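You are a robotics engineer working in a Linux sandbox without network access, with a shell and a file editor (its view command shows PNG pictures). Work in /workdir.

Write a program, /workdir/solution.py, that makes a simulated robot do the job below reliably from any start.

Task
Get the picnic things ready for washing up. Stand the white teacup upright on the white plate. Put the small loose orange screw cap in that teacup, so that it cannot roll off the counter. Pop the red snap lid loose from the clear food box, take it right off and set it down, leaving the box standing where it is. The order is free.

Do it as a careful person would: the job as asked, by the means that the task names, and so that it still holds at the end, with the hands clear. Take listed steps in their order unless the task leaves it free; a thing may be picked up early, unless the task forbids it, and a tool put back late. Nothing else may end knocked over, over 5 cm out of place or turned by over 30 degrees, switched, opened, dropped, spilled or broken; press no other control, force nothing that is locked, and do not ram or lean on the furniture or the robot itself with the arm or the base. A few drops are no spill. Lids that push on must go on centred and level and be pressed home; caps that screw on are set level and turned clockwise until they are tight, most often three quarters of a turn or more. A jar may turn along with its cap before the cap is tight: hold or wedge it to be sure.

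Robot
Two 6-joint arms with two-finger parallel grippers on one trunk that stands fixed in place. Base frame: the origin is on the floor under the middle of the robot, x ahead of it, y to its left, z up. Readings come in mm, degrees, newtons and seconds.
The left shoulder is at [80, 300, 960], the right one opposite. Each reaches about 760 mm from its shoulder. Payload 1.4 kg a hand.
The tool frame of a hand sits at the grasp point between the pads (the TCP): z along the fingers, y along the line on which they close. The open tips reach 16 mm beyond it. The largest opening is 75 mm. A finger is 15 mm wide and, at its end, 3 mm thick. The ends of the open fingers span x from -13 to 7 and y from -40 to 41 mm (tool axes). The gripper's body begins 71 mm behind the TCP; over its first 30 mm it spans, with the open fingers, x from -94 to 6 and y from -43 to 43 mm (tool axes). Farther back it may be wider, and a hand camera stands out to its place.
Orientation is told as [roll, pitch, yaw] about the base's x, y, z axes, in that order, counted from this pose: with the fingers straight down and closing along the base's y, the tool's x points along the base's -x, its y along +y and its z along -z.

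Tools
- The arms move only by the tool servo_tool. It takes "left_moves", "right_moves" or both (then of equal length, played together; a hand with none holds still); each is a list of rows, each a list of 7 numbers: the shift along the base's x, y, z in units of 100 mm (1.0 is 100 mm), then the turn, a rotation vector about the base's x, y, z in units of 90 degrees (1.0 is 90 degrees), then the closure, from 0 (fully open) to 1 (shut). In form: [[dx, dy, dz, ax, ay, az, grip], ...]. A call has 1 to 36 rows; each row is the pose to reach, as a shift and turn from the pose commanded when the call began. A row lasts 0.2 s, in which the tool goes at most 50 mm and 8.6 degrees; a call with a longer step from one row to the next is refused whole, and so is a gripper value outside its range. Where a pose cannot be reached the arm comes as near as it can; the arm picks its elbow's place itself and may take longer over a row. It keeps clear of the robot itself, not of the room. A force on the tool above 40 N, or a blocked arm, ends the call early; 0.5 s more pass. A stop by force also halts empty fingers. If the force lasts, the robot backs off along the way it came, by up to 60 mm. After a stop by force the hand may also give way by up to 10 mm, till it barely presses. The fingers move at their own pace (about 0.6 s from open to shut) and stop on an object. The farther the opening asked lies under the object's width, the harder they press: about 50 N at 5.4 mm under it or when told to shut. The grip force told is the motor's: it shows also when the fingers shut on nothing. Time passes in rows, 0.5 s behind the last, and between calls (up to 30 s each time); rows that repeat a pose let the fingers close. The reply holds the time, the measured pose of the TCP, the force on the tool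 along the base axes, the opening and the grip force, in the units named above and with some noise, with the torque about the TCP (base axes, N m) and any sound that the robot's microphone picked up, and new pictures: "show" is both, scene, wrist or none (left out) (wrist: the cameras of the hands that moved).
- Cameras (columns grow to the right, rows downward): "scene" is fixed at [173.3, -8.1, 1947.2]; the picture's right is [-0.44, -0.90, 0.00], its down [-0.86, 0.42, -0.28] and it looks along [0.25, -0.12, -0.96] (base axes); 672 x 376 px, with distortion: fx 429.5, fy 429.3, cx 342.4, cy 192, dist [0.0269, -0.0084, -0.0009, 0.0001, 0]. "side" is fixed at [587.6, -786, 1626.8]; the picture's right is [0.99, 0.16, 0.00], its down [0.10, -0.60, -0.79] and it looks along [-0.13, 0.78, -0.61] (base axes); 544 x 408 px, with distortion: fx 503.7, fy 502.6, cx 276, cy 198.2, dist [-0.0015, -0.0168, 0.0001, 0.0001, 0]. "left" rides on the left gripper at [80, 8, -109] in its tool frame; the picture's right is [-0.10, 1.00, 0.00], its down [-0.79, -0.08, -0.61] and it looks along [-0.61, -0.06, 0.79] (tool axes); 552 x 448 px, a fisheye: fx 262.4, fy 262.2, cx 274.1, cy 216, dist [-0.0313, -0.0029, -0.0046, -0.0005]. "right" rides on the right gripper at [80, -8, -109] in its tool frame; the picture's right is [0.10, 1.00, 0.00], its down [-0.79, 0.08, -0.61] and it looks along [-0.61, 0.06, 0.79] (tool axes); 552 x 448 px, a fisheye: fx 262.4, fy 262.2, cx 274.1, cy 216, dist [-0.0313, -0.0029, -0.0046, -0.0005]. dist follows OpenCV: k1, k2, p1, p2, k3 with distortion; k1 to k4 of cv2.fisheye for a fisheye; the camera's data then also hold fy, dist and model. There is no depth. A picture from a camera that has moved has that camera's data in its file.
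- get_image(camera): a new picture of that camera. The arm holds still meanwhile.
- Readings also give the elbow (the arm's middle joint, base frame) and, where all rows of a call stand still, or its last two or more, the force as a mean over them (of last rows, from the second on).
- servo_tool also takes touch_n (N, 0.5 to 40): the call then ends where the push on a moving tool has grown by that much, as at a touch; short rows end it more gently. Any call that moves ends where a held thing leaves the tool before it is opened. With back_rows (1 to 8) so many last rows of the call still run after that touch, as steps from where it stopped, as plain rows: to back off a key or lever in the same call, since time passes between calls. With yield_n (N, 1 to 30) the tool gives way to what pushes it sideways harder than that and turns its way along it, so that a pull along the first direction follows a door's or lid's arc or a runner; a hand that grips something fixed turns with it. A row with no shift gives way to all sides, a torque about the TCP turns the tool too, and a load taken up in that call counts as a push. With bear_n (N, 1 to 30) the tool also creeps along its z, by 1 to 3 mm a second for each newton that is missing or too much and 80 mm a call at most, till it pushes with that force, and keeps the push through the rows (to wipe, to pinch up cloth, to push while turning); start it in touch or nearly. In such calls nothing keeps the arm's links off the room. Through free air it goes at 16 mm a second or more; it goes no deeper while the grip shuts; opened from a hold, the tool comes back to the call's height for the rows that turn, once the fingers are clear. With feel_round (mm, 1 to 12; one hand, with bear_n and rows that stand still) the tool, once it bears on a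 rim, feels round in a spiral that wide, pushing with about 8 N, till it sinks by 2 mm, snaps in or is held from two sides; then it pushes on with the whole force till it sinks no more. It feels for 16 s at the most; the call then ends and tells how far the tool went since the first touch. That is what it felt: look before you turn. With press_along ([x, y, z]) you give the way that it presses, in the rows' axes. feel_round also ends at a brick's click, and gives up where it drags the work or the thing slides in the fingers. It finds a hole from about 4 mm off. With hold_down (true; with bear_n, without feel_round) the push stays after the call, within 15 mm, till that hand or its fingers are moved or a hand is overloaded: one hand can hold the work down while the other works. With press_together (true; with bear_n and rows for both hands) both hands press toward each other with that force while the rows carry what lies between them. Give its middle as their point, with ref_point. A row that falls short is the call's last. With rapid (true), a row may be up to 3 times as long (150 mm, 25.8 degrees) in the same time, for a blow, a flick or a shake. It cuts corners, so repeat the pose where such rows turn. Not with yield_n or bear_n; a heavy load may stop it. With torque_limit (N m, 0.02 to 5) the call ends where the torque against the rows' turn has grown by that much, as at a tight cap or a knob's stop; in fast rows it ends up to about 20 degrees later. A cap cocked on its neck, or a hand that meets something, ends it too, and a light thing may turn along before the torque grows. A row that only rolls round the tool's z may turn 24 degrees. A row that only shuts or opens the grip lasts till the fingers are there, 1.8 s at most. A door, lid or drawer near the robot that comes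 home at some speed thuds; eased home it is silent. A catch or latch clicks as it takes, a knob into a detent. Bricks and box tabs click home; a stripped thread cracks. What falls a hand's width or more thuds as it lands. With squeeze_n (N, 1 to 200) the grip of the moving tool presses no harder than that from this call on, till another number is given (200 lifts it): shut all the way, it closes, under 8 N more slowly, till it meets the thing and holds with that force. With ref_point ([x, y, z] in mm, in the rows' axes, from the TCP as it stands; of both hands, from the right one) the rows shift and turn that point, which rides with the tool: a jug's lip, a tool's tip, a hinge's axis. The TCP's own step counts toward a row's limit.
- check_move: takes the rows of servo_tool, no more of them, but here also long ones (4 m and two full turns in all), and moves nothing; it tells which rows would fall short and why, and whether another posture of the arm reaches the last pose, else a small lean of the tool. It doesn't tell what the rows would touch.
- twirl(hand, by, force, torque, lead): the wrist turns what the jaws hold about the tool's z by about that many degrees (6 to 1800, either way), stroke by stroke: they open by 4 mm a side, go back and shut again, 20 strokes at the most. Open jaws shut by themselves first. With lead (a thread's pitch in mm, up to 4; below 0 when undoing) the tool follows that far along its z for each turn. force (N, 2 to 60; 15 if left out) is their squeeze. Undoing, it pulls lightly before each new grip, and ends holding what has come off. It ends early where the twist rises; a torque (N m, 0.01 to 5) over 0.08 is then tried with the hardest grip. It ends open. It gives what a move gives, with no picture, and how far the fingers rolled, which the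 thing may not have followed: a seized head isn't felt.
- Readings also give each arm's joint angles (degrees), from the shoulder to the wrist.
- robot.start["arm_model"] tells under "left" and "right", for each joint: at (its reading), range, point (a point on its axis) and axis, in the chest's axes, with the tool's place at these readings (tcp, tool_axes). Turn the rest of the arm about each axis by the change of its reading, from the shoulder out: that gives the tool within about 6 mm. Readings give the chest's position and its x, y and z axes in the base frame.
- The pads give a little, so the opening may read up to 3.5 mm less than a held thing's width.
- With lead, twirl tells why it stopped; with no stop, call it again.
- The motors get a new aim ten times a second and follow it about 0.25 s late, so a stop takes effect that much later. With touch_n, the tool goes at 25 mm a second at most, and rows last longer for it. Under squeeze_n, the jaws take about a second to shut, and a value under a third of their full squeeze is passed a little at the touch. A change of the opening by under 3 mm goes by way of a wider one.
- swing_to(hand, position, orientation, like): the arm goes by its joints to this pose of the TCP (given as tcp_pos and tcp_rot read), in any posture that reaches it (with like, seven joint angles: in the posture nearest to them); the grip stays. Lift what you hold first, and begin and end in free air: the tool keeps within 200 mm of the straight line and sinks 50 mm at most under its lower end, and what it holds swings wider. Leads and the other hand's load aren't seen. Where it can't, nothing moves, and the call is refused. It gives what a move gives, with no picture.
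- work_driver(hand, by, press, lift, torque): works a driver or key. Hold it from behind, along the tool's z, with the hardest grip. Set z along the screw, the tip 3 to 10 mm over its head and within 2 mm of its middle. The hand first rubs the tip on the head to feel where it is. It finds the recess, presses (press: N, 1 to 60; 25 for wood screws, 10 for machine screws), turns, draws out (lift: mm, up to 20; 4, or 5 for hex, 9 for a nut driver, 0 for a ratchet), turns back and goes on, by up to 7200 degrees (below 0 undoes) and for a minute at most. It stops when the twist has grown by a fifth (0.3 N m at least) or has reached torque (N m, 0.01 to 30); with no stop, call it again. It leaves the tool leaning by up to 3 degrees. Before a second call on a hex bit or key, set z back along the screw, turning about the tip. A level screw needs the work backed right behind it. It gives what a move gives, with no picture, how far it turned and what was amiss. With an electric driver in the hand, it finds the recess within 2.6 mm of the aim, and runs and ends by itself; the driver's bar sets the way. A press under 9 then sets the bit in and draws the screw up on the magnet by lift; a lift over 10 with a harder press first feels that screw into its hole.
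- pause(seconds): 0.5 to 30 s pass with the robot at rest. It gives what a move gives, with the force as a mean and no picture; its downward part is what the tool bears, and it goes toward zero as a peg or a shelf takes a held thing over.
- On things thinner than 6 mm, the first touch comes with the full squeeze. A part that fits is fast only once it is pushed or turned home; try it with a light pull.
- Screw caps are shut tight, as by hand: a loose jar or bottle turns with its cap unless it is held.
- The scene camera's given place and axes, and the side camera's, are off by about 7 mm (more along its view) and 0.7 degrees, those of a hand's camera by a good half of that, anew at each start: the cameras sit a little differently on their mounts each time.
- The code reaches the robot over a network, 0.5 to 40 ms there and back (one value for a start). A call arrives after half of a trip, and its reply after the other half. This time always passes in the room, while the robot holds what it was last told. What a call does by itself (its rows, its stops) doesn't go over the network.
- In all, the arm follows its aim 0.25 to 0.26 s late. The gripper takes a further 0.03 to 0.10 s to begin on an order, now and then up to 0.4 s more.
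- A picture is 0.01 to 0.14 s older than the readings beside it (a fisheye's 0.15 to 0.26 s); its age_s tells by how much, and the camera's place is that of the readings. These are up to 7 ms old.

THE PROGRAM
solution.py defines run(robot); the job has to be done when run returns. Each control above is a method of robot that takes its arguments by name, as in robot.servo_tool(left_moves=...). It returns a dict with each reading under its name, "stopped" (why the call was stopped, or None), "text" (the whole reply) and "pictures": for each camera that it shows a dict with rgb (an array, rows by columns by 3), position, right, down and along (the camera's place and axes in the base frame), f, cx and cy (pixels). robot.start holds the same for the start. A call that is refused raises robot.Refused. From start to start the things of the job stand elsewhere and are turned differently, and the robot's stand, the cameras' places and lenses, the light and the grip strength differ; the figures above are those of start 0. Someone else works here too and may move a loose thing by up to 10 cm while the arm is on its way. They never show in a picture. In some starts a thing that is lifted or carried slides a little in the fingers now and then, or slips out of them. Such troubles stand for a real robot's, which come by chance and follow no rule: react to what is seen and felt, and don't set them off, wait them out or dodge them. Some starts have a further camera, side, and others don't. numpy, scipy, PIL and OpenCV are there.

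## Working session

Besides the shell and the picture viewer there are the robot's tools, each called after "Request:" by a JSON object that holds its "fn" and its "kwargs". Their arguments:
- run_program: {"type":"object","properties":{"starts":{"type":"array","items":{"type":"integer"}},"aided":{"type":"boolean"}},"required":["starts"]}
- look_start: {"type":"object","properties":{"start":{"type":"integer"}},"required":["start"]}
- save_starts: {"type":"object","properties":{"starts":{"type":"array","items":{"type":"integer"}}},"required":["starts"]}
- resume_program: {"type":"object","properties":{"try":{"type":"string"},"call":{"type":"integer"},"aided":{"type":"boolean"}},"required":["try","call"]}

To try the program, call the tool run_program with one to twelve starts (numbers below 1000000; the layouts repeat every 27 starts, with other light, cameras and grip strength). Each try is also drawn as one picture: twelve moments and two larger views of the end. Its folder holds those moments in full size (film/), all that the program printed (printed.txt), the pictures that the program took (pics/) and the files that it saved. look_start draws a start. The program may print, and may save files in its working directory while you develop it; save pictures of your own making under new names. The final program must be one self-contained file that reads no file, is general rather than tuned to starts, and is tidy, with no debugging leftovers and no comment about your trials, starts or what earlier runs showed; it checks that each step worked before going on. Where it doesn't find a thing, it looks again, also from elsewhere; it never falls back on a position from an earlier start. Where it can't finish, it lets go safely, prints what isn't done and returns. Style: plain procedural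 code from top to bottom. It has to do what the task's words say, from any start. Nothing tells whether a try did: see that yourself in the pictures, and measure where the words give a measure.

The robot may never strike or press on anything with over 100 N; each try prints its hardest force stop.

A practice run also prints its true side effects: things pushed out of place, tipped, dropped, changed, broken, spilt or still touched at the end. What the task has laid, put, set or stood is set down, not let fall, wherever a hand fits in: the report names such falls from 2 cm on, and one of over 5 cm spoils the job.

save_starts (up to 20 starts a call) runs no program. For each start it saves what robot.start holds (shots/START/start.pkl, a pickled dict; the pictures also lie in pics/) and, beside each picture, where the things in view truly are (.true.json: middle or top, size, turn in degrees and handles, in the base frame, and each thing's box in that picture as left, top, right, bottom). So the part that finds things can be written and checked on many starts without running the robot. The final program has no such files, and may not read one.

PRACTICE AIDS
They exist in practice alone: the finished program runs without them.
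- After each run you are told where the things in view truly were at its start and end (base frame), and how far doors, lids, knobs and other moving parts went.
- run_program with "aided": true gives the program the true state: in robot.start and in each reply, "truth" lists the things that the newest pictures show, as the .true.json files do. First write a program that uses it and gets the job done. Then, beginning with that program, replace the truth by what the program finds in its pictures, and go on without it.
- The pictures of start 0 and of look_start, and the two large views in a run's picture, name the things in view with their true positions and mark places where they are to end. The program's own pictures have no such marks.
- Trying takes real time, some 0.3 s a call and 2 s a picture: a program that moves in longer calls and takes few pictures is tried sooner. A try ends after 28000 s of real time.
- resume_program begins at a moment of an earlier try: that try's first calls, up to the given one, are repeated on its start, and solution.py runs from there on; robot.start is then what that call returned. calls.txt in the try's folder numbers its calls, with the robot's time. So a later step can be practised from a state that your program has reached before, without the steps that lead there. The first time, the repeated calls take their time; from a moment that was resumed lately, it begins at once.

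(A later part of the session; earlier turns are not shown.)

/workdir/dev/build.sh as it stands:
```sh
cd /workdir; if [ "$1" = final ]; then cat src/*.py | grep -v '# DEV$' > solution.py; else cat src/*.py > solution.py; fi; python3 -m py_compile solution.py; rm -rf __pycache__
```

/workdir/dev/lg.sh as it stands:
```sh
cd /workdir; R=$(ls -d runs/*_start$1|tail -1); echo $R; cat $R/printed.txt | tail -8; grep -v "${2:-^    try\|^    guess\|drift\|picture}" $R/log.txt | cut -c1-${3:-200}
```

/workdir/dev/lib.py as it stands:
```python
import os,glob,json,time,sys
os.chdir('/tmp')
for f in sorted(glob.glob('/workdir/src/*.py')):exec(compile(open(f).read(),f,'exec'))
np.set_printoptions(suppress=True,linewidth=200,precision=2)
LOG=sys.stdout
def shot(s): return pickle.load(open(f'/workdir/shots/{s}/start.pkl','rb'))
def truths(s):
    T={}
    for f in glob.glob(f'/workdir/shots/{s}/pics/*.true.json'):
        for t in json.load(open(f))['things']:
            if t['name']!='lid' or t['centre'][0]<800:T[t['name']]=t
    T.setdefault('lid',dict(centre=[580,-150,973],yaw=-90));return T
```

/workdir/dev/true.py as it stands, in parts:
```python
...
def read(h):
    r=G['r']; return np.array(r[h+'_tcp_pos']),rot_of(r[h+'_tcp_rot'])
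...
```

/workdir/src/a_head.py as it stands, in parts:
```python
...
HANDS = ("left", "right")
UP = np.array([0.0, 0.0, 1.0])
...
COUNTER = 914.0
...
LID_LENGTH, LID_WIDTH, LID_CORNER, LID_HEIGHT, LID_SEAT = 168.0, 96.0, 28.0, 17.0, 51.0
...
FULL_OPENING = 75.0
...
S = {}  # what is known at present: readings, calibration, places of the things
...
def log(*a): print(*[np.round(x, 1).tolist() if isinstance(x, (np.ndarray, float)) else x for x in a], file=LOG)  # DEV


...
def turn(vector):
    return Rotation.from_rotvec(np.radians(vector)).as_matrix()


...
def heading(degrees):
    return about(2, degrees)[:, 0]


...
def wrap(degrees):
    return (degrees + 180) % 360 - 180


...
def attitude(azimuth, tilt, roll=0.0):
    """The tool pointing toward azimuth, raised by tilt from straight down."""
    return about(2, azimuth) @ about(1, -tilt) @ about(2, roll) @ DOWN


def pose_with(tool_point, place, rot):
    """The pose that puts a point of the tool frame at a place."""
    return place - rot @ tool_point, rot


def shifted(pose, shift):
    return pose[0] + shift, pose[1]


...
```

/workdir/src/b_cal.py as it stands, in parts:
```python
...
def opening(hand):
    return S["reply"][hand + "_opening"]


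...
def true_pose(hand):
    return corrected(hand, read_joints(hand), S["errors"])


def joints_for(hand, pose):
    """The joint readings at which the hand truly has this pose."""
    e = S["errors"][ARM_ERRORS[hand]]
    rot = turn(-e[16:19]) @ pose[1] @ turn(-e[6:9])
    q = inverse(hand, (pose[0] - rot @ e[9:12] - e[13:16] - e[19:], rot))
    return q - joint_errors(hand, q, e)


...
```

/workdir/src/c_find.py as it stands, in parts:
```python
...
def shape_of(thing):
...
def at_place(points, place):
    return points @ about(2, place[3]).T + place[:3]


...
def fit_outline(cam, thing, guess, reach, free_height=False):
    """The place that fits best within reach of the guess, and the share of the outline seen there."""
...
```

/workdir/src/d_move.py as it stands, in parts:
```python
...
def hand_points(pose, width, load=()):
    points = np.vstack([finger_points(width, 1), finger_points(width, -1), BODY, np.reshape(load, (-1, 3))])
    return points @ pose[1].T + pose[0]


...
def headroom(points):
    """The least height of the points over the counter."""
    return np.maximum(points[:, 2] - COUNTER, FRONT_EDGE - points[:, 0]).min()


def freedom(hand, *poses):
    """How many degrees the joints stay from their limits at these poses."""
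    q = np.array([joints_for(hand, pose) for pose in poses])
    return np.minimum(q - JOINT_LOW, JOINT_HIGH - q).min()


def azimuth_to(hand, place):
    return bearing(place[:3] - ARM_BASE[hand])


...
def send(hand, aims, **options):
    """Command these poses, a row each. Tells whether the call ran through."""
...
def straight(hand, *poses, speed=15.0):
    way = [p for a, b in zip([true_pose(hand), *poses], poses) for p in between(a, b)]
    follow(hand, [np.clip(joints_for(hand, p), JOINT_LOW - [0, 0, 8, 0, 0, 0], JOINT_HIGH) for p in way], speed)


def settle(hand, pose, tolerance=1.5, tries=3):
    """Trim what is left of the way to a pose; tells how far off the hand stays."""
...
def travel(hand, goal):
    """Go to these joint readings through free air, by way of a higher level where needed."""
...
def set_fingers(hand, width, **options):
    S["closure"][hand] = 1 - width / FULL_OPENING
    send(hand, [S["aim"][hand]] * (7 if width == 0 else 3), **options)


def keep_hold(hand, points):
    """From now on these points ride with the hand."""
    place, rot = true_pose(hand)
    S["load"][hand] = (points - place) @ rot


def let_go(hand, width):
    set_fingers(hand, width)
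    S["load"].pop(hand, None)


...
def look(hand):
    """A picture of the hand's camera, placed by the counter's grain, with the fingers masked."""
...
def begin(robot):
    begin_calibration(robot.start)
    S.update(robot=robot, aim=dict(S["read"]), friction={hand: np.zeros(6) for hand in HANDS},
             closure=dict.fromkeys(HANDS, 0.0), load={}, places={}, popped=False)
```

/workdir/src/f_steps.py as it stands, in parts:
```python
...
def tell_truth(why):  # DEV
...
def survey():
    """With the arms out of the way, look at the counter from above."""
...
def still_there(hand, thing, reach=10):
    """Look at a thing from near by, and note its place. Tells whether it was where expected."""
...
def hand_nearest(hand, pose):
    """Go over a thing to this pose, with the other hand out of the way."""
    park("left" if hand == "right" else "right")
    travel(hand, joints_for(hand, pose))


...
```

View /workdir/dev/a.png

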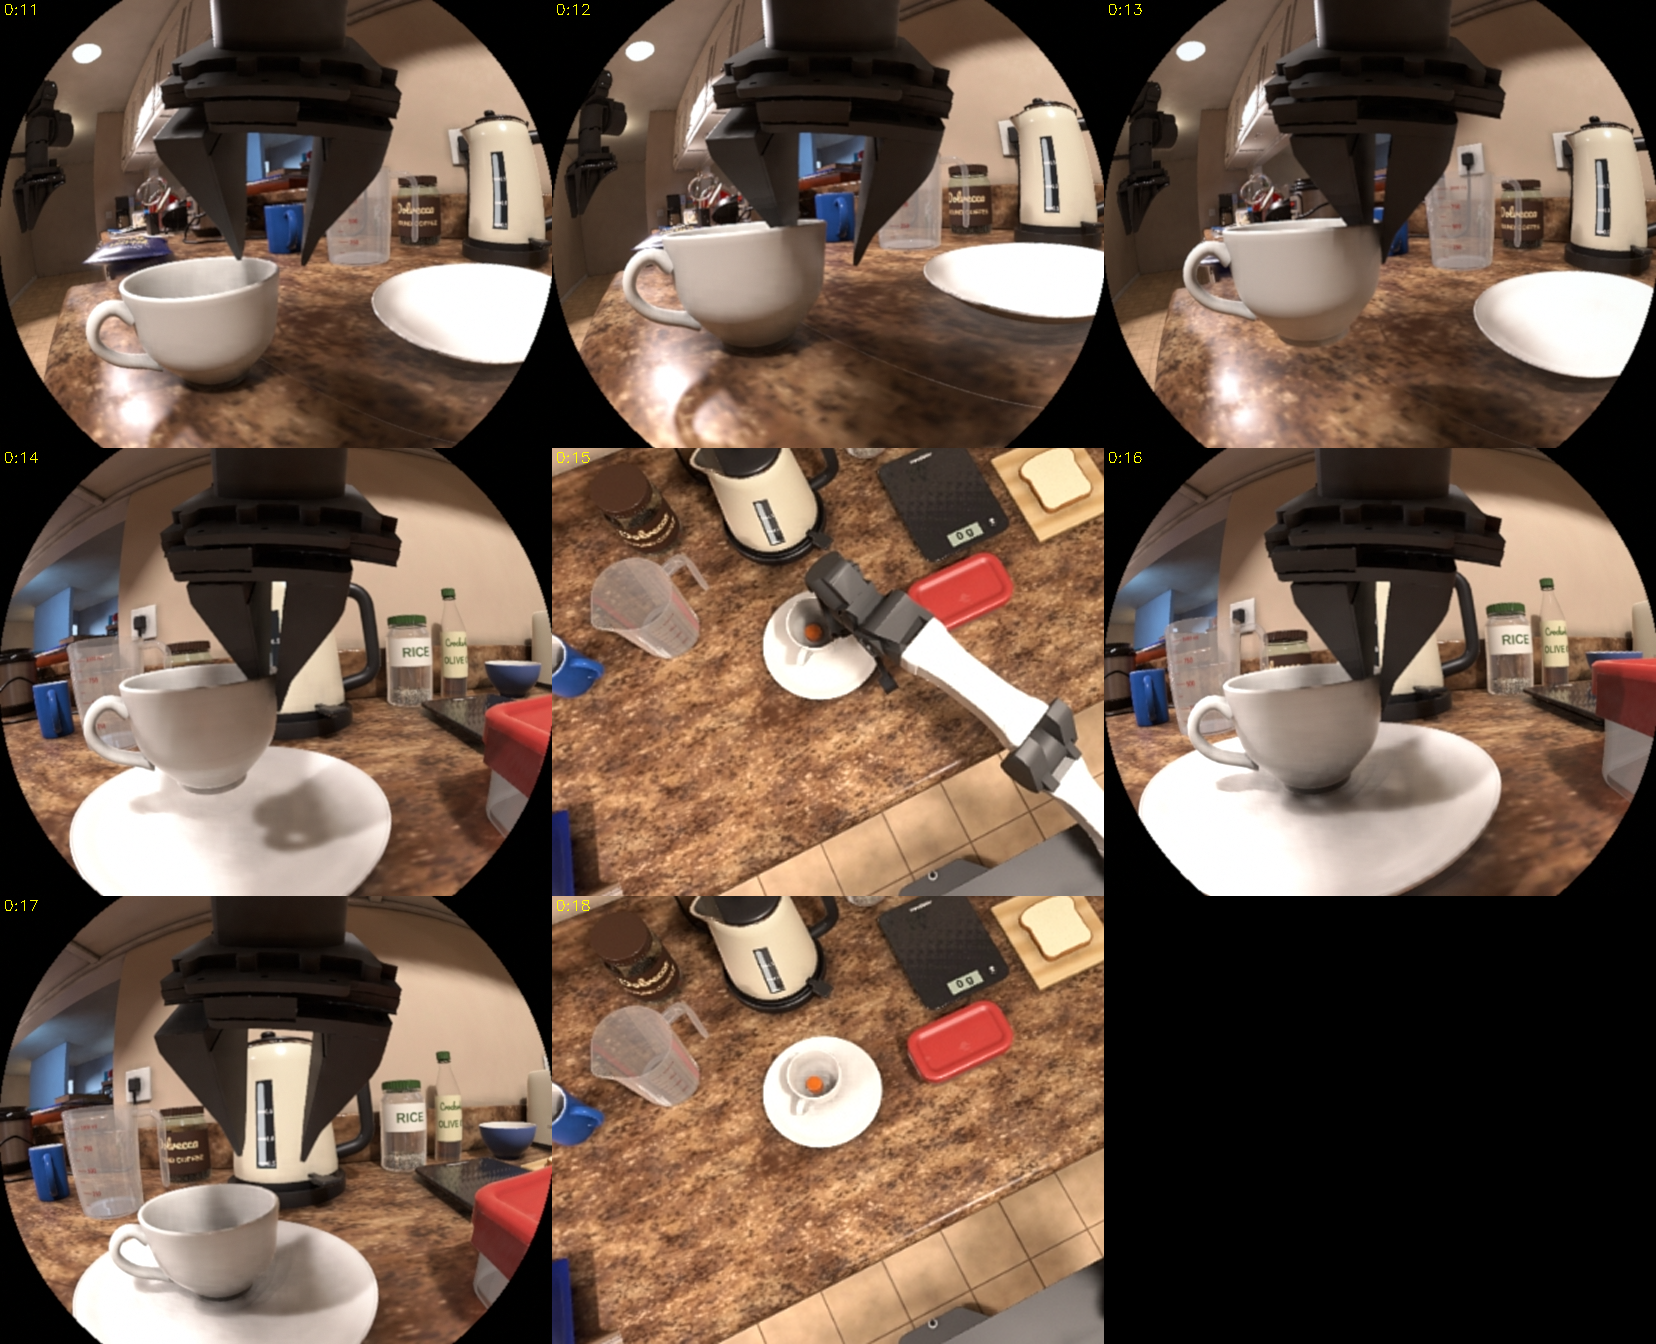

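```bash
cd /workdir; cat >> src/e_plan.py <<'E'
FINGERTIP = np.array([7.0, 0.0, 13.0])  # in the tool frame, between the two tips
LID_PINCH = np.array([3.0, 0.0, 13.5])
LID_OPEN = 38.0


def box_axis(box):
    """The bearing of the box's long side, toward the left."""
    return 90 + wrap(2 * box[3] - 180) / 2


def box_grip(box, skew, tilt):
    """A slanting grip round the foot of the box's right end, the fingers' edges under the lid's rim."""
    axis = box_axis(box)
    spot = box[:3] - 46.5 * heading(axis) - 6 * heading(axis - 90) + 9 * UP
    return pose_with(FINGERTIP, spot, attitude(axis - skew, tilt, 180))


def box_approach(box, skew, tilt):
    """The poses that lead to that grip."""
    grip, ahead = box_grip(box, skew, tilt), heading(box_axis(box) - skew)
    return [shifted(grip, height * UP - back * ahead) for back, height in ((62, 80), (45, 15), (25, 0), (8, 0), (0, 0))]


def plan_box_grip(box):
    """Skew and tilt of the best grip on the box."""
    plans = []
    for skew in (22.5, 20, 25, 18, 27, 29, 15, 32):
        for tilt in (36, 32, 28):
            free = freedom("right", *box_approach(box, skew, tilt)[1:], box_grip(box, skew, tilt - 12))
            plans.append((abs(skew - 22.5) + (36 - tilt) / 2 + 4 * max(0, 2 - free), skew, tilt))
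    log("  box plans", sorted(plans)[:3])  # DEV
    return min(plans)[1:]


def lid_pinch(lid, depth, tilt=80.0):
    """A pinch of the rim in the middle of the lid's near side, the tips this far from its middle."""
    ahead = box_axis(lid) - 90
    return pose_with(LID_PINCH, lid[:3] + 8 * UP - depth * heading(ahead), attitude(ahead, tilt, -90))


E
cat >> src/f_steps.py <<'E'
# ---------------------------------------------------------------- the lid

def lever(hand, degrees, sink):
    """Rock the hand upright about its fingertips, pressing them down."""
    place, rot = S["aim"][hand]
    across = np.cross(rot[:, 2], UP)
    rocked = turn(-degrees * across / np.linalg.norm(across)) @ rot
    send(hand, [pose_with(FINGERTIP, place + rot @ FINGERTIP - sink * UP, rocked)] * 2)


def pop_lid():
    hand = "right"
    skew, tilt = plan_box_grip(S["places"]["box"])
    S["closure"][hand] = 0
    hand_nearest(hand, shifted(lid_pinch(S["places"]["box"], 90, 40), 150 * UP))
    still_there(hand, "box")
    travel(hand, joints_for(hand, box_approach(S["places"]["box"], skew, tilt)[0]))
    still_there(hand, "box")
    for stage in (1, 2, 3, 4):
        pose = box_approach(S["places"]["box"], skew, tilt)[stage]
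        straight(hand, pose, speed=(15, 12, 8, 4)[stage - 1])
        if stage > 1:
            settle(hand, pose, 1.2, tries=2)
        look(hand)
        tell_tips(hand)  # DEV
    for squeeze in (6, 25):
        set_fingers(hand, 0, squeeze_n=squeeze)
        look(hand)  # DEV
        tell_tips(hand)  # DEV
    for step in range(12):
        lever(hand, 2, 1.5)
        if S["popped"]:
            break
    look(hand)  # DEV
    tell_tips(hand)  # DEV
    tell_truth("levered")  # DEV
    lever(hand, -5, -3)
    let_go(hand, FULL_OPENING)
    look(hand)  # DEV
    tell_truth("opened")  # DEV
    way = box_approach(S["places"]["box"], skew, tilt)
    straight(hand, shifted(way[2], 2 * UP), way[1], way[0], speed=12)
    look(hand)  # DEV
    tell_truth("away")  # DEV


def tell_tips(hand):  # DEV
    t = [t for t in S.get("truth") or [] if t["name"] == "food box"]  # DEV
    if t:  # DEV
        p, r = true_pose(hand)  # DEV
        log("  TIPS", (p + r @ FINGERTIP - S["places"]["box"][:3]), "open", opening(hand), "box", t[0]["centre"], t[0]["yaw"], t[0]["tilt"])  # DEV
# DEV
# DEV
def take_lid():
    hand = "right"
    lid = S["places"].pop("box") + [0, 0, LID_SEAT + 2, 0]
    S["places"]["box"] = lid - [0, 0, LID_SEAT, 0]
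    S["closure"][hand] = 1 - LID_OPEN / FULL_OPENING
    travel(hand, joints_for(hand, shifted(lid_pinch(lid, 85, 70), 45 * UP)))
    still_there(hand, "box")
    lid = S["places"]["box"] + [0, 0, LID_SEAT, 0]
    straight(hand, lid_pinch(lid, 64))
    settle(hand, lid_pinch(lid, 64), 2, tries=1)
    cam = look(hand)
    log("  lid free", lid, *fit_outline(cam, "lid", lid, 6, True))  # DEV
    depth = 45
    straight(hand, lid_pinch(lid, depth + 4), speed=8)
    cam = look(hand)
    log("  lid free", lid, *fit_outline(cam, "lid", lid, 6, True))  # DEV
    grip = lid_pinch(lid, depth)
    straight(hand, grip, speed=4)
    settle(hand, grip, 0.8)
    cam = look(hand)
    log("  lid free", lid, *fit_outline(cam, "lid", lid, 6, True))  # DEV
    tell_truth("at lid")  # DEV
    set_fingers(hand, 0, squeeze_n=12)
    set_fingers(hand, 0, squeeze_n=30)
    look(hand)  # DEV
    tell_truth("pinched")  # DEV
    keep_hold(hand, at_place(shape_of("lid")[::4], lid))
    straight(hand, shifted(grip, 12 * UP), speed=5)
    look(hand)  # DEV
    tell_truth("lifting")  # DEV
    straight(hand, shifted(grip, 35 * UP), speed=8)
    look(hand)  # DEV
    tell_truth("lifted")  # DEV
    spot = np.r_[lid[:3] - 118 * heading(box_axis(lid) - 90), lid[3]]
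    straight(hand, shifted(lid_pinch(spot, depth), 35 * UP))
    look(hand)  # DEV
    tell_truth("over")  # DEV
    spot[2] = COUNTER + 22
    down = lid_pinch(spot, depth, 66)
    log("  down", joints_for(hand, down), headroom(hand_points(down, 20)), headroom(hand_points(down, 20, S["load"][hand])))  # DEV
    straight(hand, shifted(down, 15 * UP))
    look(hand)  # DEV
    tell_truth("near")  # DEV
    straight(hand, down, speed=6)
    look(hand)  # DEV
    tell_truth("down")  # DEV
    let_go(hand, 28)
    look(hand)  # DEV
    tell_truth("open")  # DEV
    back = shifted(down, -25 * heading(box_axis(lid) - 90))
    straight(hand, back, speed=6)
    look(hand)  # DEV
    tell_truth("back")  # DEV
    straight(hand, shifted(back, 60 * UP))


E
cat > src/z_run.py <<'E'
def run(robot):
    begin(robot)
    survey()
    try:
        pop_lid()
        if S["popped"]:
            take_lid()
    except RuntimeError as why:
        print(why)
        return
    survey()
E
sh dev/build.sh
cat > dev/t21.py <<'E'
exec(open('/workdir/dev/lib.py').read())
S.update(errors=np.zeros(50),slack={h:np.zeros(6) for h in HANDS},places={})
for y in (-150,-200,-250,-300,-350):
    box=np.array([580,y,914,90.]);print(y);sk,ti=plan_box_grip(box)
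    for p in box_approach(box,sk,ti):print('   ',joints_for('right',p))
    lid=box+[0,0,53,0]
    spot=np.r_[462,y,936,90]
    for n,p in (('view',shifted(lid_pinch(box,90,40),150*UP)),('pre',shifted(lid_pinch(lid,85,70),45*UP)),('pinch',lid_pinch(lid,45)),('over',shifted(lid_pinch(spot,45),66*UP)),('down',lid_pinch(spot,45,66)),('back',lid_pinch(spot,70,66))):
        print('  ',n,joints_for('right',p),freedom('right',p).round(),headroom(hand_points(p,28)).round())
E
python3 dev/t21.py
```

```text
-150
  box plans [(0.0, 22.5, 36), (2.0, 22.5, 32), (2.5, 20, 36)]
    [ -11.64   37.82   60.82   73.48  125.6  -103.34]
    [  -9.5    38.86   73.98   57.78  125.28 -105.93]
    [  -7.03   40.22   75.24   53.45  124.84 -108.89]
    [  -4.97   40.99   74.02   52.51  124.42 -111.33]
    [  -4.02   41.42   73.34   52.14  124.21 -112.45]
   view [  18.08    3.53   90.2    47.31   78.4  -104.04] 14.0 147.0
   pre [ 21.1   -6.24 136.91 -19.91  70.15 -97.52] 20.0 85.0
   pinch [ 19.01  14.04 140.84 -54.9   71.25 -93.42] 25.0 24.0
   over [ 29.7  -18.81 160.2  -40.5   60.73 -95.66] 15.0 59.0
   down [  28.04  -12.3   157.69  -29.15   64.45 -102.22] 16.0 15.0
   back [  31.46  -18.8   161.52  -25.69   61.39 -103.98] 13.0 15.0
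-200
  box plans [(0.0, 22.5, 36), (2.0, 22.5, 32), (2.5, 20, 36)]
    [-17.81  43.76  50.66  82.14 126.21 -95.79]
    [-15.69  43.09  66.66  65.27 126.06 -98.4 ]
    [ -13.21   43.76   68.99   60.49  125.8  -101.43]
    [ -11.14   44.08   68.49   59.2   125.53 -103.95]
    [ -10.17   44.29   68.15   58.65  125.39 -105.11]
   view [  9.51   0.66  93.38  45.97  83.85 -97.31] 21.0 147.0
   pre [ 11.2   -9.5  139.93 -20.64  79.44 -93.87] 24.0 85.0
   pinch [ 10.03  11.97 143.89 -56.29  80.11 -91.76] 26.0 24.0
   over [ 16.32 -25.11 163.82 -38.89  73.91 -92.91] 11.0 59.0
   down [ 15.29 -17.47 161.71 -30.01  76.   -96.34] 13.0 15.0
   back [ 17.43 -25.66 165.8  -25.67  74.05 -97.28] 9.0 15.0
-250
  box plans [(0.0, 22.5, 36), (2.0, 22.5, 32), (2.5, 20, 36)]
    [-23.58  54.45  31.24  95.1  126.35 -88.67]
    [-21.52  49.4   55.52  74.36 126.35 -91.21]
    [-19.1   49.17  59.36  68.99 126.28 -94.19]
    [-17.06  48.99  59.7   67.33 126.16 -96.71]
    [-16.1   48.97  59.74  66.61 126.09 -97.89]
   view [  0.49  -0.39  94.5   45.5   89.68 -90.38] 28.0 147.0
   pre [  0.58 -10.73 141.02 -20.85  89.45 -90.2 ] 28.0 85.0
   pinch [  0.52  11.2  144.99 -56.78  89.49 -90.09] 28.0 24.0
   over [  0.86 -27.78 165.13 -37.94  89.15 -90.15] 10.0 59.0
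   down [  0.8  -19.6  163.19 -30.13  89.26 -90.33] 12.0 15.0
   back [  0.92 -28.65 167.37 -25.26  89.15 -90.37] 8.0 15.0
-300
  box plans [(2.5, 25, 36), (4.5, 25, 32), (4.5, 27, 36)]
    [-28.98  63.77  13.78 105.36 126.25 -85.09]
    [-26.98  54.81  45.63  81.   126.33 -87.56]
    [-24.62  53.74  51.02  74.96 126.35 -90.47]
    [-22.61  53.22  51.98  73.04 126.32 -92.95]
    [-21.67  53.05  52.3   72.21 126.28 -94.11]
   view [ -8.55   0.46  93.6   45.88  95.53 -83.43] 35.0 147.0
   pre [-10.08  -9.74 140.14 -20.68  99.5  -86.52] 31.0 85.0
   pinch [ -9.02  11.82 144.1  -56.39  98.9  -88.42] 30.0 24.0
   over [-14.72 -25.61 164.08 -38.73 104.52 -87.39] 11.0 59.0
   down [-13.78 -17.87 161.99 -30.04 102.62 -84.3 ] 13.0 15.0
   back [-15.74 -26.22 166.1  -25.61 104.41 -83.46] 9.0 15.0
-350
  box plans [(9.5, 32, 36), (np.float64(11.422130419255723), 29, 36), (11.5, 32, 32)]
    [-34.15  63.72  13.78 104.08 126.32 -87.34]
    [-32.15  54.63  45.97  79.51 126.35 -89.81]
    [-29.8   53.81  50.9   73.68 126.32 -92.72]
    [-27.81  53.48  51.52  71.93 126.24 -95.18]
    [-26.87  53.41  51.67  71.17 126.18 -96.33]
   view [-17.19   3.14  90.65  47.12 101.04 -76.67] 41.0 147.0
   pre [-20.08  -6.68 137.32 -20.02 108.89 -82.87] 35.0 85.0
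   pinch [-18.08  13.76 141.26 -55.1  107.83 -86.76] 31.0 24.0
   over [-28.39 -19.6  160.7  -40.35 117.98 -84.64] 14.0 59.0
   down [-26.77 -12.96 158.23 -29.31 114.41 -78.4 ] 17.0 15.0
   back [-30.1  -19.64 162.11 -25.76 117.4  -76.73] 13.0 15.0
```

```bash
cd /workdir; cat > dev/t22.py <<'E'
exec(open('/workdir/dev/lib.py').read())
S.update(errors=np.zeros(50),slack={h:np.zeros(6) for h in HANDS},places={})
for y in (-250,-300,-350):
    box=np.array([580,y,914,90.]);print(y)
    for sk in (22.5,25,28):
      for ti in (36,32,28):
        print('  ',sk,ti,joints_for('right',box_grip(box,sk,ti)).round(),joints_for('right',box_grip(box,sk,ti-12)).round(),joints_for('right',shifted(box_grip(box,sk,ti),-25*heading(90-sk))).round())
    for ex,ti in ((10,36),(10,28),(15,30),(20,30),(0,20),(10,20)):
        print('    high',ex,ti,joints_for('right',shifted(box_grip(box,25+ex,ti),80*UP-62*heading(65))).round(),joints_for('right',shifted(box_grip(box,25+ex,ti),15*UP-45*heading(65))).round())
E
python3 dev/t22.py
```

```text
-250
   22.5 36 [-16.  49.  60.  67. 126. -98.] [ -13.   50.   51.   74.  114. -101.] [-19.  49.  59.  69. 126. -94.]
   22.5 32 [-15.  49.  57.  69. 122. -99.] [ -12.   51.   48.   77.  110. -101.] [-18.  49.  57.  71. 122. -95.]
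   22.5 28 [ -14.   49.   54.   72.  118. -100.] [ -10.   53.   43.   81.  106. -103.] [-17.  49.  55.  73. 118. -96.]
   25 36 [ -16.   46.   64.   63.  126. -101.] [ -13.   48.   55.   71.  114. -103.] [-19.  46.  64.  65. 126. -97.]
   25 32 [ -15.   47.   62.   65.  122. -102.] [ -12.   49.   51.   75.  110. -104.] [-18.  46.  62.  67. 122. -98.]
   25 28 [ -14.   47.   59.   68.  118. -103.] [ -10.   51.   47.   78.  106. -105.] [-17.  46.  60.  69. 118. -99.]
   28 36 [ -16.   44.   69.   58.  125. -105.] [ -13.   45.   60.   68.  113. -107.] [ -19.   43.   70.   60.  126. -101.]
   28 32 [ -15.   44.   66.   61.  121. -105.] [ -11.   47.   56.   72.  109. -108.] [ -18.   43.   68.   63.  122. -102.]
   28 28 [ -14.   45.   63.   65.  117. -106.] [ -10.   48.   51.   75.  105. -109.] [ -17.   44.   65.   66.  118. -103.]
    high 10 36 [ -23.   36.   63.   72.  125. -104.] [ -21.   37.   77.   56.  125. -107.]
    high 10 28 [ -21.   39.   55.   79.  117. -106.] [ -19.   38.   71.   63.  117. -108.]
    high 15 30 [ -21.   34.   64.   71.  119. -112.] [ -19.   34.   79.   56.  118. -114.]
    high 20 30 [ -21.   30.   71.   66.  117. -118.] [ -18.   31.   84.   51.  117. -120.]
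    high 0 20 [-19.  59.  14. 105. 110. -96.] [-17.  47.  51.  79. 110. -99.]
    high 10 20 [ -19.   43.   44.   87.  109. -107.] [ -16.   40.   64.   70.  109. -110.]
-300
   22.5 36 [-22.  56.  46.  77. 126. -91.] [-19.  57.  38.  83. 114. -94.] [-25.  58.  44.  80. 126. -87.]
   22.5 32 [-21.  56.  44.  79. 122. -92.] [-17.  58.  34.  86. 110. -95.] [-24.  57.  42.  81. 122. -89.]
   22.5 28 [-20.  57.  41.  81. 118. -93.] [-16.  60.  29.  89. 106. -97.] [-23.  57.  40.  83. 118. -90.]
   25 36 [-22.  53.  52.  72. 126. -94.] [-18.  54.  44.  79. 114. -97.] [-25.  54.  51.  75. 126. -90.]
   25 32 [-21.  53.  50.  74. 122. -95.] [-17.  55.  40.  82. 110. -98.] [-24.  54.  49.  76. 122. -92.]
   25 28 [-20.  53.  47.  76. 118. -96.] [-16.  57.  35.  85. 106. -99.] [-23.  54.  47.  78. 118. -93.]
   28 36 [-22.  50.  59.  67. 126. -98.] [ -18.   51.   50.   75.  114. -100.] [-25.  50.  58.  69. 126. -94.]
   28 32 [-21.  50.  56.  70. 122. -99.] [ -17.   52.   46.   78.  110. -101.] [-24.  50.  56.  71. 122. -95.]
   28 28 [ -20.   50.   53.   72.  118. -100.] [ -16.   54.   41.   82.  106. -103.] [-22.  50.  54.  73. 118. -96.]
    high 10 36 [-29.  45.  48.  82. 126. -98.] [ -27.   43.   66.   65.  126. -100.]
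    high 10 28 [-27.  48.  38.  89. 118. -99.] [ -25.   44.   61.   70.  118. -102.]
    high 15 30 [ -27.   41.   52.   80.  119. -105.] [ -25.   40.   69.   62.  119. -107.]
    high 20 30 [ -27.   36.   60.   73.  119. -111.] [ -24.   36.   76.   57.  118. -113.]
    high 0 20 [-25.  60.  14. 106. 110. -90.] [-23.  56.  35.  88. 110. -93.]
    high 10 20 [ -24.   59.   14.  104.  110. -101.] [ -22.   46.   54.   76.  110. -104.]
-350
   22.5 36 [-27.  73.  14.  96. 126. -85.] [-24.  70.  14.  97. 114. -89.] [-30.  73.  14.  98. 126. -81.]
   22.5 32 [-26.  72.  14.  96. 122. -86.] [-23.  69.  14.  97. 110. -90.] [-29.  72.  14.  98. 122. -83.]
   22.5 28 [-25.  71.  14.  97. 118. -87.] [-22.  68.  14.  98. 106. -91.] [-28.  71.  14.  98. 118. -84.]
   25 36 [-27.  65.  29.  87. 126. -88.] [-24.  70.  14.  96. 114. -91.] [-30.  70.  20.  94. 126. -84.]
   25 32 [-26.  66.  25.  89. 122. -89.] [-23.  69.  14.  97. 110. -92.] [-29.  72.  14.  97. 122. -86.]
   25 28 [-25.  68.  19.  93. 118. -90.] [-21.  68.  14.  97. 106. -94.] [-28.  71.  14.  97. 118. -87.]
   28 36 [-27.  59.  41.  79. 126. -91.] [-24.  61.  31.  86. 114. -95.] [-30.  60.  38.  82. 126. -88.]
   28 32 [-26.  59.  38.  81. 122. -92.] [-23.  64.  24.  91. 110. -96.] [-29.  60.  36.  84. 122. -89.]
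   28 28 [-25.  60.  35.  83. 118. -93.] [-21.  68.  14.  96. 106. -97.] [-28.  61.  34.  86. 118. -90.]
    high 10 36 [-34.  64.  14. 102. 126. -91.] [-32.  53.  50.  76. 126. -94.]
    high 10 28 [-32.  62.  14. 103. 118. -93.] [-30.  53.  44.  80. 118. -96.]
    high 15 30 [-32.  55.  26.  94. 120. -99.] [ -30.   48.   56.   71.  120. -101.]
    high 20 30 [ -32.   46.   43.   83.  119. -105.] [ -30.   43.   64.   65.  119. -107.]
    high 0 20 [-30.  61.  14. 107. 110. -85.] [-28.  67.  14. 100. 110. -87.]
    high 10 20 [-30.  60.  14. 104. 110. -96.] [-28.  56.  36.  86. 110. -98.]
```

```bash
cd /workdir; python3 - <<'E'
p='src/e_plan.py';s=open(p).read()
a=s.index('def box_approach');b=s.index('def lid_pinch')
s=s[:a]+'''def box_approach(box, skew):
    """The poses that lead to that grip; the first ones slant more where the arm needs it."""
    ahead, way = heading(box_axis(box) - skew), []
    for back, height, more in ((62, 80, 24), (45, 15, 8), (25, 0, 3), (8, 0, 0), (0, 0, 0)):
        poses = [shifted(box_grip(box, skew + s), height * UP - back * ahead) for s in np.linspace(0, more, 7)]
        way.append(max(poses, key=lambda pose: min(freedom("right", pose), 6)))
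    return way


def plan_box_skew(box):
    """The skew nearest to the best one at which the arm can grip the box and rock."""
    def cost(skew):
        return abs(skew - BOX_SKEW) + 4 * max(0, 2 - freedom("right", box_grip(box, skew), box_grip(box, skew, 28)))
    return min(BOX_SKEW + np.arange(-6, 12), key=cost)


'''+s[b:]
s=s.replace('def box_grip(box, skew, tilt):','def box_grip(box, skew, tilt=36.0):').replace('LID_OPEN = 38.0\n','LID_OPEN, BOX_SKEW = 38.0, 22.5\n')
open(p,'w').write(s)
p='src/f_steps.py';s=open(p).read()
s=s.replace('''    skew, tilt = plan_box_grip(S["places"]["box"])
''','').replace('"box"], skew, tilt)','"box"], skew)')
s=s.replace('''    travel(hand, joints_for(hand, box_approach(S["places"]["box"], skew)[0]))
    still_there(hand, "box")
''','''    skew = plan_box_skew(S["places"]["box"])
    travel(hand, joints_for(hand, box_approach(S["places"]["box"], skew)[0]))
    still_there(hand, "box")
    skew = plan_box_skew(S["places"]["box"])
    log("POP", skew)  # DEV
''')
s=s.replace('''    hand_nearest(hand, shifted(lid_pinch(S["places"]["box"], 90, 40), 150 * UP))
''','''    box = S["places"]["box"]
    hand_nearest(hand, (box[:3] + 150 * UP - 110 * heading(azimuth_to(hand, box)), attitude(azimuth_to(hand, box), 30)))
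''')
open(p,'w').write(s)
E
sh dev/build.sh
```

```text
(no output)
```

Request:
{"fn": "run_program", "kwargs": {"starts": [0], "aided": true}}

```text
start 0: the program ran to its end; ended at 83 s after 60 calls; force stops 0; side effects: food box was pushed out of place; picture: runs/026_start0/film.png
truly, at the start (base frame, mm): teacup middle [444.0, 112.0, 945.0], turned -178.0 degrees; side plate middle [620.0, -10.0, 924.0], turned -90.0 degrees; orange bottle cap middle [481.0, -83.0, 922.0], turned 51.0 degrees; food box middle [580.0, -250.0, 944.0], turned -90.0 degrees; blue snack bag middle [482.0, 606.0, 940.0], turned 166.0 degrees; lid middle [580.0, -250.0, 973.0], turned -90.0 degrees; towel drawer middle [629.0, 399.0, 783.0], slid to -0.0 (shut 0.0, open 450.0)
truly, at the end (base frame, mm): teacup middle [444.0, 112.0, 945.0], turned -178.0 degrees; side plate middle [620.0, -10.0, 924.0], turned -90.0 degrees; orange bottle cap middle [481.0, -83.0, 922.0], turned 51.0 degrees; food box middle [476.0, -245.0, 944.0], turned -90.0 degrees; lid middle [476.0, -245.0, 975.0], turned -90.0 degrees; blue snack bag middle [482.0, 606.0, 940.0], turned 166.0 degrees; kitchen scale tare button middle [694.0, -375.0, 933.0], slid to -0.0 (shut 0.0, open 2.0); kitchen scale middle [780.0, -320.0, 923.0], turned -90.0 degrees; kettle switch middle [783.0, -88.0, 952.0], turned to 0.0 degrees (shut 0.0, open 14.0); slice of bread middle [719.0, -520.0, 933.0]; bread board middle [720.0, -520.0, 920.0], turned -90.0 degrees
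truly, parts that move: towel drawer slides from 0 (shut) to 450 (open) mm: -0 at the start, -0 to -0 on the way, -0 at the end; kitchen scale tare button slides from 0 (shut) to 2 (open) mm: -0 at the start, -0 to -0 on the way, -0 at the end; kettle switch turns from 0 (shut) to 14 (open) degrees: 0 at the start, 0 to 0 on the way, 0 at the end; toaster cancel button slides from 0 (shut) to 2 (open) mm: -0 at the start, -0 to -0 on the way, -0 at the end; toaster browning dial turns from 0 (shut) to 250 (open) degrees: 100 at the start, 100 to 100 on the way, 100 at the end; kettle lid turns from 0 (shut) to 82 (open) degrees: -0 at the start, -0 to -0 on the way, -0 at the end
the right arm was stopped: stopped in row 6 (right hand): the held thing left the tool; the commanded pose is now the measured one
```

```bash
cd /workdir; sh dev/lg.sh 0 "^    try\|^    guess\|picture\|settled" | sed 's/cup \[.*cap [^b]*box/box/;s/plate \[.*cap [^b]*box/box/; s/scene \[.*//'
```

```text
runs/026_start0
the right arm was stopped: stopped in row 6 (right hand): the held thing left the tool; the commanded pose is now the measured one
    look left 61 61 surprise 3.5 moved [4.2, -3.3, 0.1] 
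    look right 43 43 surprise 8.4 moved [0.3, 12.8, -6.6] 
   travel left lift 0 spare 72.3 to [42.0, 2.0, 91.0, 82.0, 90.0, 0.0]
      l t 3.4 [250.9, 469.0, 1028.1] open 74.9 F [2.7, 1.2, 2.3]  
   travel right lift 0 spare 66.4 to [-42.0, 2.0, 91.0, 82.0, 90.0, 0.0]
      r t 6.0 [250.1, -454.8, 1020.1] open 75.1 F [-0.9, 0.9, 0.1]  
  survey plate [616.1, -12.2, 914.0, 0.0]
  survey cup [453.2, 110.0, 914.0, -176.0]
  survey cap None
  survey box [575.7, -251.4, 914.0, 90.0]
  TRUE survey box [580.0, -250.0, 944.0] -90.0 0 lid [580.0, -250.0, 973.0] -90.0 0
   travel right lift 0 spare 37.1 to [4.9, 12.0, 72.3, 60.9, 88.1, -0.4]
      r t 9.8 [465.5, -267.1, 1062.0] open 75.1 F [-2.9, -0.5, -3.4]  
    look right 146 146 surprise 7.2 moved [0.8, -13.1, 4.4] 
  check box [574.8, -252.3, 965.0, 90.3] off [-0.9, -0.9, 0.0, 0.2] share 82
  TRUE check box [580.0, -250.0, 944.0] -90.0 0 lid [580.0, -250.0, 973.0] -90.0 0
   travel right lift 0 spare 0.2 to [-23.4, 43.1, 50.5, 81.0, 125.0, -93.5]
      r t 14.8 [524.6, -331.8, 1017.8] open 75.1 F [-6.0, 3.0, -3.4]  
      r t 17.2 [541.1, -364.8, 1005.8] open 75.1 F [3.4, -0.9, 0.7]  
    look right 150 150 surprise 6.3 moved [-0.5, 3.3, -1.9] 
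  check box [574.1, -254.1, 965.0, 91.0] off [-0.7, -1.8, 0.0, 0.8] share 98
  TRUE check box [580.0, -250.0, 944.0] -90.0 0 lid [580.0, -250.0, 973.0] -90.0 0
POP 22.5
      r t 20.5 [548.7, -359.8, 945.5] open 75.1 F [0.0, 0.0, 0.8]  
    look right 106 108 surprise 3.9 moved [1.0, 1.6, 0.2] 
  TIPS [-19.4, -92.1, 25.7] open 75.1 box [580.0, -250.0, 944.0] -90.0 0
      r t 22.8 [554.2, -338.2, 928.8] open 75.1 F [-3.5, 0.6, -1.9]  
      r t 23.8 [554.9, -334.5, 929.5] open 75.1 F [-5.4, 1.7, 0.1]  
      r t 24.7 [555.7, -335.4, 930.4] open 75.1 F [3.1, -1.3, 0.6]  
    look right 82 85 surprise 1.8 moved [0.5, 0.9, -0.2] 
  TIPS [-13.3, -68.3, 10.0] open 75.1 box [580.0, -250.0, 944.0] -90.0 0
      r t 26.7 [560.8, -322.3, 929.2] open 75.1 F [3.7, -3.6, 0.7]  
      r t 27.6 [562.0, -317.2, 932.0] open 75.1 F [-2.1, 0.9, -0.7]  
      r t 28.7 [561.3, -318.0, 929.3] open 75.1 F [1.3, 0.5, 1.9]  
    look right 79 79 surprise 1.2 moved [0.2, 0.2, -0.3] 
  TIPS [-7.9, -51.5, 8.7] open 75.1 box [580.0, -250.0, 944.0] -90.0 0
      r t 30.6 [563.4, -311.8, 928.3] open 75.0 F [4.8, -3.3, 2.8]  
      r t 31.6 [563.1, -312.4, 928.4] open 75.1 F [-4.5, 0.9, 0.4]  
      r t 32.5 [564.0, -312.3, 928.7] open 75.1 F [-6.1, 1.8, -1.3]  
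    look right 82 82 surprise 1.4 moved [0.4, -0.3, 0.5] 
  TIPS [-4.9, -46.2, 8.9] open 75.1 box [580.0, -250.0, 944.0] -90.0 0
      r t 35.4 [564.7, -313.0, 929.7] open 69.2 F [-4.3, 1.0, -0.8]  
    look right 79 92 surprise 3.3 moved [-0.0, 0.2, -0.5] 
  TIPS [-4.6, -46.3, 8.9] open 69.2 box [580.0, -250.0, 944.0] -90.0 0
      r t 37.9 [564.6, -312.6, 929.2] open 68.7 F [-4.8, 0.5, -0.5]  
    look right 83 83 surprise 1.5 moved [0.1, -0.3, 0.4] 
  TIPS [-4.6, -46.5, 9.2] open 68.7 box [580.0, -250.0, 944.0] -90.0 0
      r t 39.2 [564.8, -313.1, 930.8] open 68.7 F [-6.6, 0.9, -0.3]  
      r t 40.2 [564.9, -313.1, 930.8] open 68.6 F [-6.7, 2.7, -0.4]  
      r t 41.1 [565.3, -312.8, 930.9] open 68.6 F [-5.3, 0.6, -0.5]  
      r t 42.0 [566.1, -312.4, 933.6] open 68.8 F [-6.9, 1.2, 0.7]  
      r t 43.5 [566.6, -310.9, 932.7] open 68.3 F [-0.3, -1.4, 1.6]  heard: pop
    look right 75 76 surprise 1.5 moved [-0.3, -0.8, -0.3] 
  TIPS [-3.7, -46.3, 10.2] open 68.3 box [581.0, -249.0, 945.0] -90.0 1
  TRUE levered box [581.0, -249.0, 945.0] -90.0 1 lid [582.0, -249.0, 976.0] -90.0 0
      r t 45.0 [567.8, -310.8, 930.5] open 67.9 F [5.2, -2.4, 3.1]  
      r t 46.3 [567.4, -310.4, 929.5] open 75.1 F [5.8, -1.5, 2.7]  
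    look right 80 80 surprise 1.8 moved [0.2, 0.7, -0.1] 
  TRUE opened box [583.0, -246.0, 944.0] -90.0 0 lid [583.0, -247.0, 975.0] -90.0 0
      r t 51.4 [539.8, -369.7, 1005.0] open 75.1 F [0.2, 0.0, -1.5]  
    look right 148 148 surprise 1.5 moved [0.1, 0.0, -0.8] 
  TRUE away box [583.0, -246.0, 944.0] -90.0 0 lid [583.0, -247.0, 975.0] -90.0 0
   travel right lift 8 spare 3.0 to [-0.3, -16.1, 143.2, -22.2, 90.5, -90.0]
      r t 56.6 [475.0, -259.9, 1022.1] open 37.6 F [-4.6, -1.4, -0.4]  
      r t 57.3 [474.9, -259.8, 1022.1] open 37.6 F [-2.6, -0.4, -0.6]  
    look right 80 80 surprise 8.2 moved [2.4, -3.0, 2.9] 
  check box [576.8, -249.3, 967.0, 89.8] off [2.8, 4.8, 0.0, -1.3] share 94
  TRUE check box [583.0, -246.0, 944.0] -90.0 0 lid [583.0, -247.0, 975.0] -90.0 0
      r t 59.6 [497.1, -253.0, 976.1] open 37.6 F [0.6, -0.4, 2.7]  
      r t 60.5 [497.8, -252.0, 974.4] open 37.6 F [-3.6, -0.3, 1.0]  
    look right 38 39 surprise 2.3 moved [0.9, -0.4, -0.4] 
  lid free [576.8, -249.3, 967.0, 89.8] [576.6, -248.0, 966.4, 89.8] 0.9
      r t 62.4 [515.1, -252.1, 978.9] open 37.6 F [-3.6, 0.6, 0.4]  
    look right 37 38 surprise 7.4 moved [0.1, 1.7, -0.1] 
  lid free [576.8, -249.3, 967.0, 89.8] [576.6, -248.2, 966.5, 90.7] 0.9
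      r t 64.2 [518.7, -250.7, 977.9] open 37.6 F [-3.0, 0.9, 1.2]  
      r t 65.1 [520.1, -252.2, 978.9] open 37.6 F [-0.8, 1.2, -0.9]  
      r t 66.0 [519.4, -252.6, 977.1] open 37.6 F [2.0, 0.3, 1.1]  
      r t 66.9 [518.1, -251.4, 976.1] open 37.6 F [2.8, -0.1, -1.6]  
    look right 34 36 surprise 2.8 moved [0.0, -0.8, -0.3] 
  lid free [576.8, -249.3, 967.0, 89.8] [577.1, -247.7, 966.4, 90.5] 0.9
  TRUE at lid box [583.0, -246.0, 944.0] -90.0 0 lid [583.0, -247.0, 975.0] -90.0 0
      r t 70.6 [517.7, -252.4, 976.9] open 16.1 F [2.3, -0.2, 0.3]  heard: snap
      r t 72.5 [517.7, -252.2, 977.0] open 15.9 F [0.8, -0.3, 0.1]  
    look right 39 40 surprise 1.3 moved [-0.0, -0.3, 0.1] 
  TRUE pinched box [583.0, -246.0, 944.0] -90.0 0 lid [583.0, -247.0, 975.0] -90.0 0
      r t 74.8 [516.9, -252.5, 980.1] open 15.8 F [0.8, -0.5, -4.5]  
    look right 50 52 surprise 2.7 moved [-0.1, -0.7, -0.1] 
  TRUE lifting box [581.0, -248.0, 945.0] -90.0 2 lid [582.0, -248.0, 976.0] -91.0 2
      r t 77.2 [516.5, -253.1, 1000.9] open 15.8 F [0.3, -0.4, -4.2]  
    look right 56 58 surprise 1.0 moved [-0.4, -0.2, -0.4] 
  TRUE lifted box [580.0, -248.0, 965.0] -91.0 2 lid [581.0, -248.0, 995.0] -91.0 2
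      r t 81.0 [400.2, -252.1, 1013.9] open 15.8 F [2.6, -1.0, 0.0]  
    look right 66 66 surprise 2.9 moved [-0.9, -0.5, -1.6] 
  TRUE over box [465.0, -247.0, 979.0] -90.0 0 lid [466.0, -247.0, 1010.0] -90.0 0
  down [3.3, -27.1, 164.7, -28.0, 86.6, -91.9] 18.8 -0.2
      r t 82.8 [402.9, -251.8, 987.2] open 0.2 F [0.8, -0.9, 0.5] stopped in row 6 (right hand): the held thing left the tool; the commanded pose is now the measured one stopped in row 6 (right hand):
```

```bash
cd /workdir; grep -n "picture\|TRUE\|lid free" runs/026_start0/log.txt | cut -c1-50 | tail -28; tail -16 runs/021_start0/printed.txt | cut -c1-200; echo; tail -30 runs/020_start0/printed.txt | cut -c1-200; python3 dev/view.py 0:13,14,16,17,18,19 3 1.1 nomarks
```

```text
41:    picture 5 right
48:    picture 6 right
55:    picture 7 right
59:    picture 8 right
63:    picture 9 right
71:    picture 10 right
73:  TRUE levered cup [456.5, 112.4, 945.0] -178.0
77:    picture 11 right
78:  TRUE opened cup [456.5, 112.4, 945.0] -178.0 
81:    picture 12 right
82:  TRUE away cup [456.5, 112.4, 945.0] -178.0 0 
87:    picture 13 right
89:  TRUE check cup [456.5, 112.4, 945.0] -178.0 0
94:    picture 14 right
95:  lid free [576.8, -249.3, 967.0, 89.8] [576.6,
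98:    picture 15 right
99:  lid free [576.8, -249.3, 967.0, 89.8] [576.6,
106:    picture 16 right
107:  lid free [576.8, -249.3, 967.0, 89.8] [577.1
108:  TRUE at lid cup [456.5, 112.4, 945.0] -178.0
112:    picture 17 right
113:  TRUE pinched cup [456.5, 112.4, 945.0] -178.
116:    picture 18 right
117:  TRUE lifting cup [456.5, 112.4, 945.0] -178.
120:    picture 19 right
121:  TRUE lifted cup [456.5, 112.4, 945.0] -178.0
124:    picture 20 right
125:  TRUE over cup [456.5, 112.4, 945.0] -178.0 0
start [ 510.6 -233.8  975.4] 37.7 lid [580.0, -245.0, 975.0] -90.0 0 food box [580.0, -245.0, 944.0] -90.0 0 None None
in [ 530.1 -236.8  977.1] 37.7 lid [580.0, -245.0, 975.0] -90.0 0 food box [580.0, -245.0, 944.0] -90.0 0 None None
shut [ 530.7 -236.6  976.9] 16.6 lid [580.0, -245.0, 975.0] -90.0 0 food box [580.0, -245.0, 944.0] -90.0 0 None None
lift [ 530.3 -236.6  978. ] 16.6 lid [580.0, -245.0, 975.0] -90.0 0 food box [580.0, -245.0, 944.0] -90.0 0 None None
lift [ 530.6 -236.1  979.7] 16.6 lid [579.0, -245.0, 976.0] -90.0 1 food box [579.0, -245.0, 944.0] -90.0 0 None None
lift [ 530.  -235.9  986. ] 16.6 lid [579.0, -245.0, 982.0] -90.0 1 food box [579.0, -245.0, 944.0] -90.0 0 None None
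lift [ 529.9 -235.9  991.1] 16.6 lid [579.0, -245.0, 987.0] -90.0 1 food box [579.0, -245.0, 944.0] -90.0 0 None None
lift [ 530.8 -236.2  997.4] 16.6 lid [580.0, -245.0, 993.0] -90.0 1 food box [579.0, -245.0, 944.0] -90.0 0 None None
lift [ 531.  -236.4 1004.1] 16.6 lid [580.0, -245.0, 1000.0] -90.0 1 food box [579.0, -245.0, 944.0] -90.0 0 None None
lift [ 530.1 -236.5 1009. ] 16.6 lid [579.0, -245.0, 1005.0] -90.0 1 food box [579.0, -245.0, 944.0] -90.0 0 None None
lift [ 530.1 -235.2 1014.1] 16.6 lid [579.0, -245.0, 1010.0] -90.0 1 food box [579.0, -245.0, 944.0] -90.0 0 None None
lift [ 530.4 -235.9 1020.5] 16.6 lid [579.0, -245.0, 1017.0] -90.0 1 food box [579.0, -245.0, 944.0] -90.0 0 None None
lift [ 530.4 -236.4 1026.2] 16.6 lid [579.0, -245.0, 1022.0] -90.0 1 food box [579.0, -245.0, 944.0] -90.0 0 None None

start [ 577.6 -291.4  929.1] 69.5 lid [579.0, -246.0, 975.0] -90.0 0 food box [579.0, -247.0, 944.0] -90.0 0 None None
unlever [ 577.8 -292.1  928.6] 69.2 lid [580.0, -245.0, 975.0] -90.0 0 food box [580.0, -245.0, 945.0] -90.0 0 None None
open [ 577.3 -292.1  928.3] 74.8 lid [580.0, -245.0, 975.0] -90.0 0 food box [580.0, -245.0, 944.0] -90.0 0 None None
away [ 559.  -342.6 1001.9] 74.9 lid [580.0, -245.0, 975.0] -90.0 0 food box [580.0, -245.0, 944.0] -90.0 0 None None
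look [ 458.2 -268.4 1046. ] 74.9 lid [580.0, -245.0, 975.0] -90.0 0 food box [580.0, -245.0, 944.0] -90.0 0 None None
front [ 510.7 -234.3  974.5] 37.7 lid [580.0, -245.0, 975.0] -90.0 0 food box [580.0, -245.0, 944.0] -90.0 0 None None
in [ 533.8 -233.6  976.2] 37.7 lid [580.0, -245.0, 975.0] -90.0 0 food box [580.0, -245.0, 944.0] -90.0 0 None None
shut [ 534.2 -233.3  976.4] 17.2 lid [580.0, -245.0, 975.0] -90.0 0 food box [580.0, -245.0, 944.0] -90.0 0 None None
lift [ 535.1 -233.4  977. ] 17.2 lid [581.0, -245.0, 975.0] -90.0 1 food box [580.0, -245.0, 945.0] -90.0 1 None None
lift [ 534.3 -232.8  979.3] 17.2 lid [580.0, -245.0, 976.0] -90.0 1 food box [580.0, -245.0, 944.0] -90.0 0 None None
lift [ 534.  -233.1  980.3] 17.2 lid [579.0, -245.0, 977.0] -90.0 2 food box [579.0, -245.0, 945.0] -90.0 1 None None
lift [ 533.8 -233.5  982.2] 17.1 lid [579.0, -245.0, 977.0] -90.0 3 food box [578.0, -245.0, 945.0] -90.0 2 None None
lift [ 533.5 -233.3  985.6] 17.0 lid [579.0, -245.0, 979.0] -90.0 5 food box [577.0, -245.0, 947.0] -90.0 4 None None
lift [ 533.8 -232.3  989.2] 16.6 lid [579.0, -245.0, 980.0] -90.0 8 food box [576.0, -245.0, 948.0] -90.0 7 None None
lift [ 534.  -232.8  992.6] 16.5 lid [579.0, -245.0, 982.0] -90.0 9 food box [574.0, -245.0, 950.0] -90.0 9 None None
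lift [ 533.6 -233.2  998.6] 16.5 lid [578.0, -245.0, 988.0] -90.0 10 food box [570.0, -245.0, 952.0] -90.0 15 None None
```

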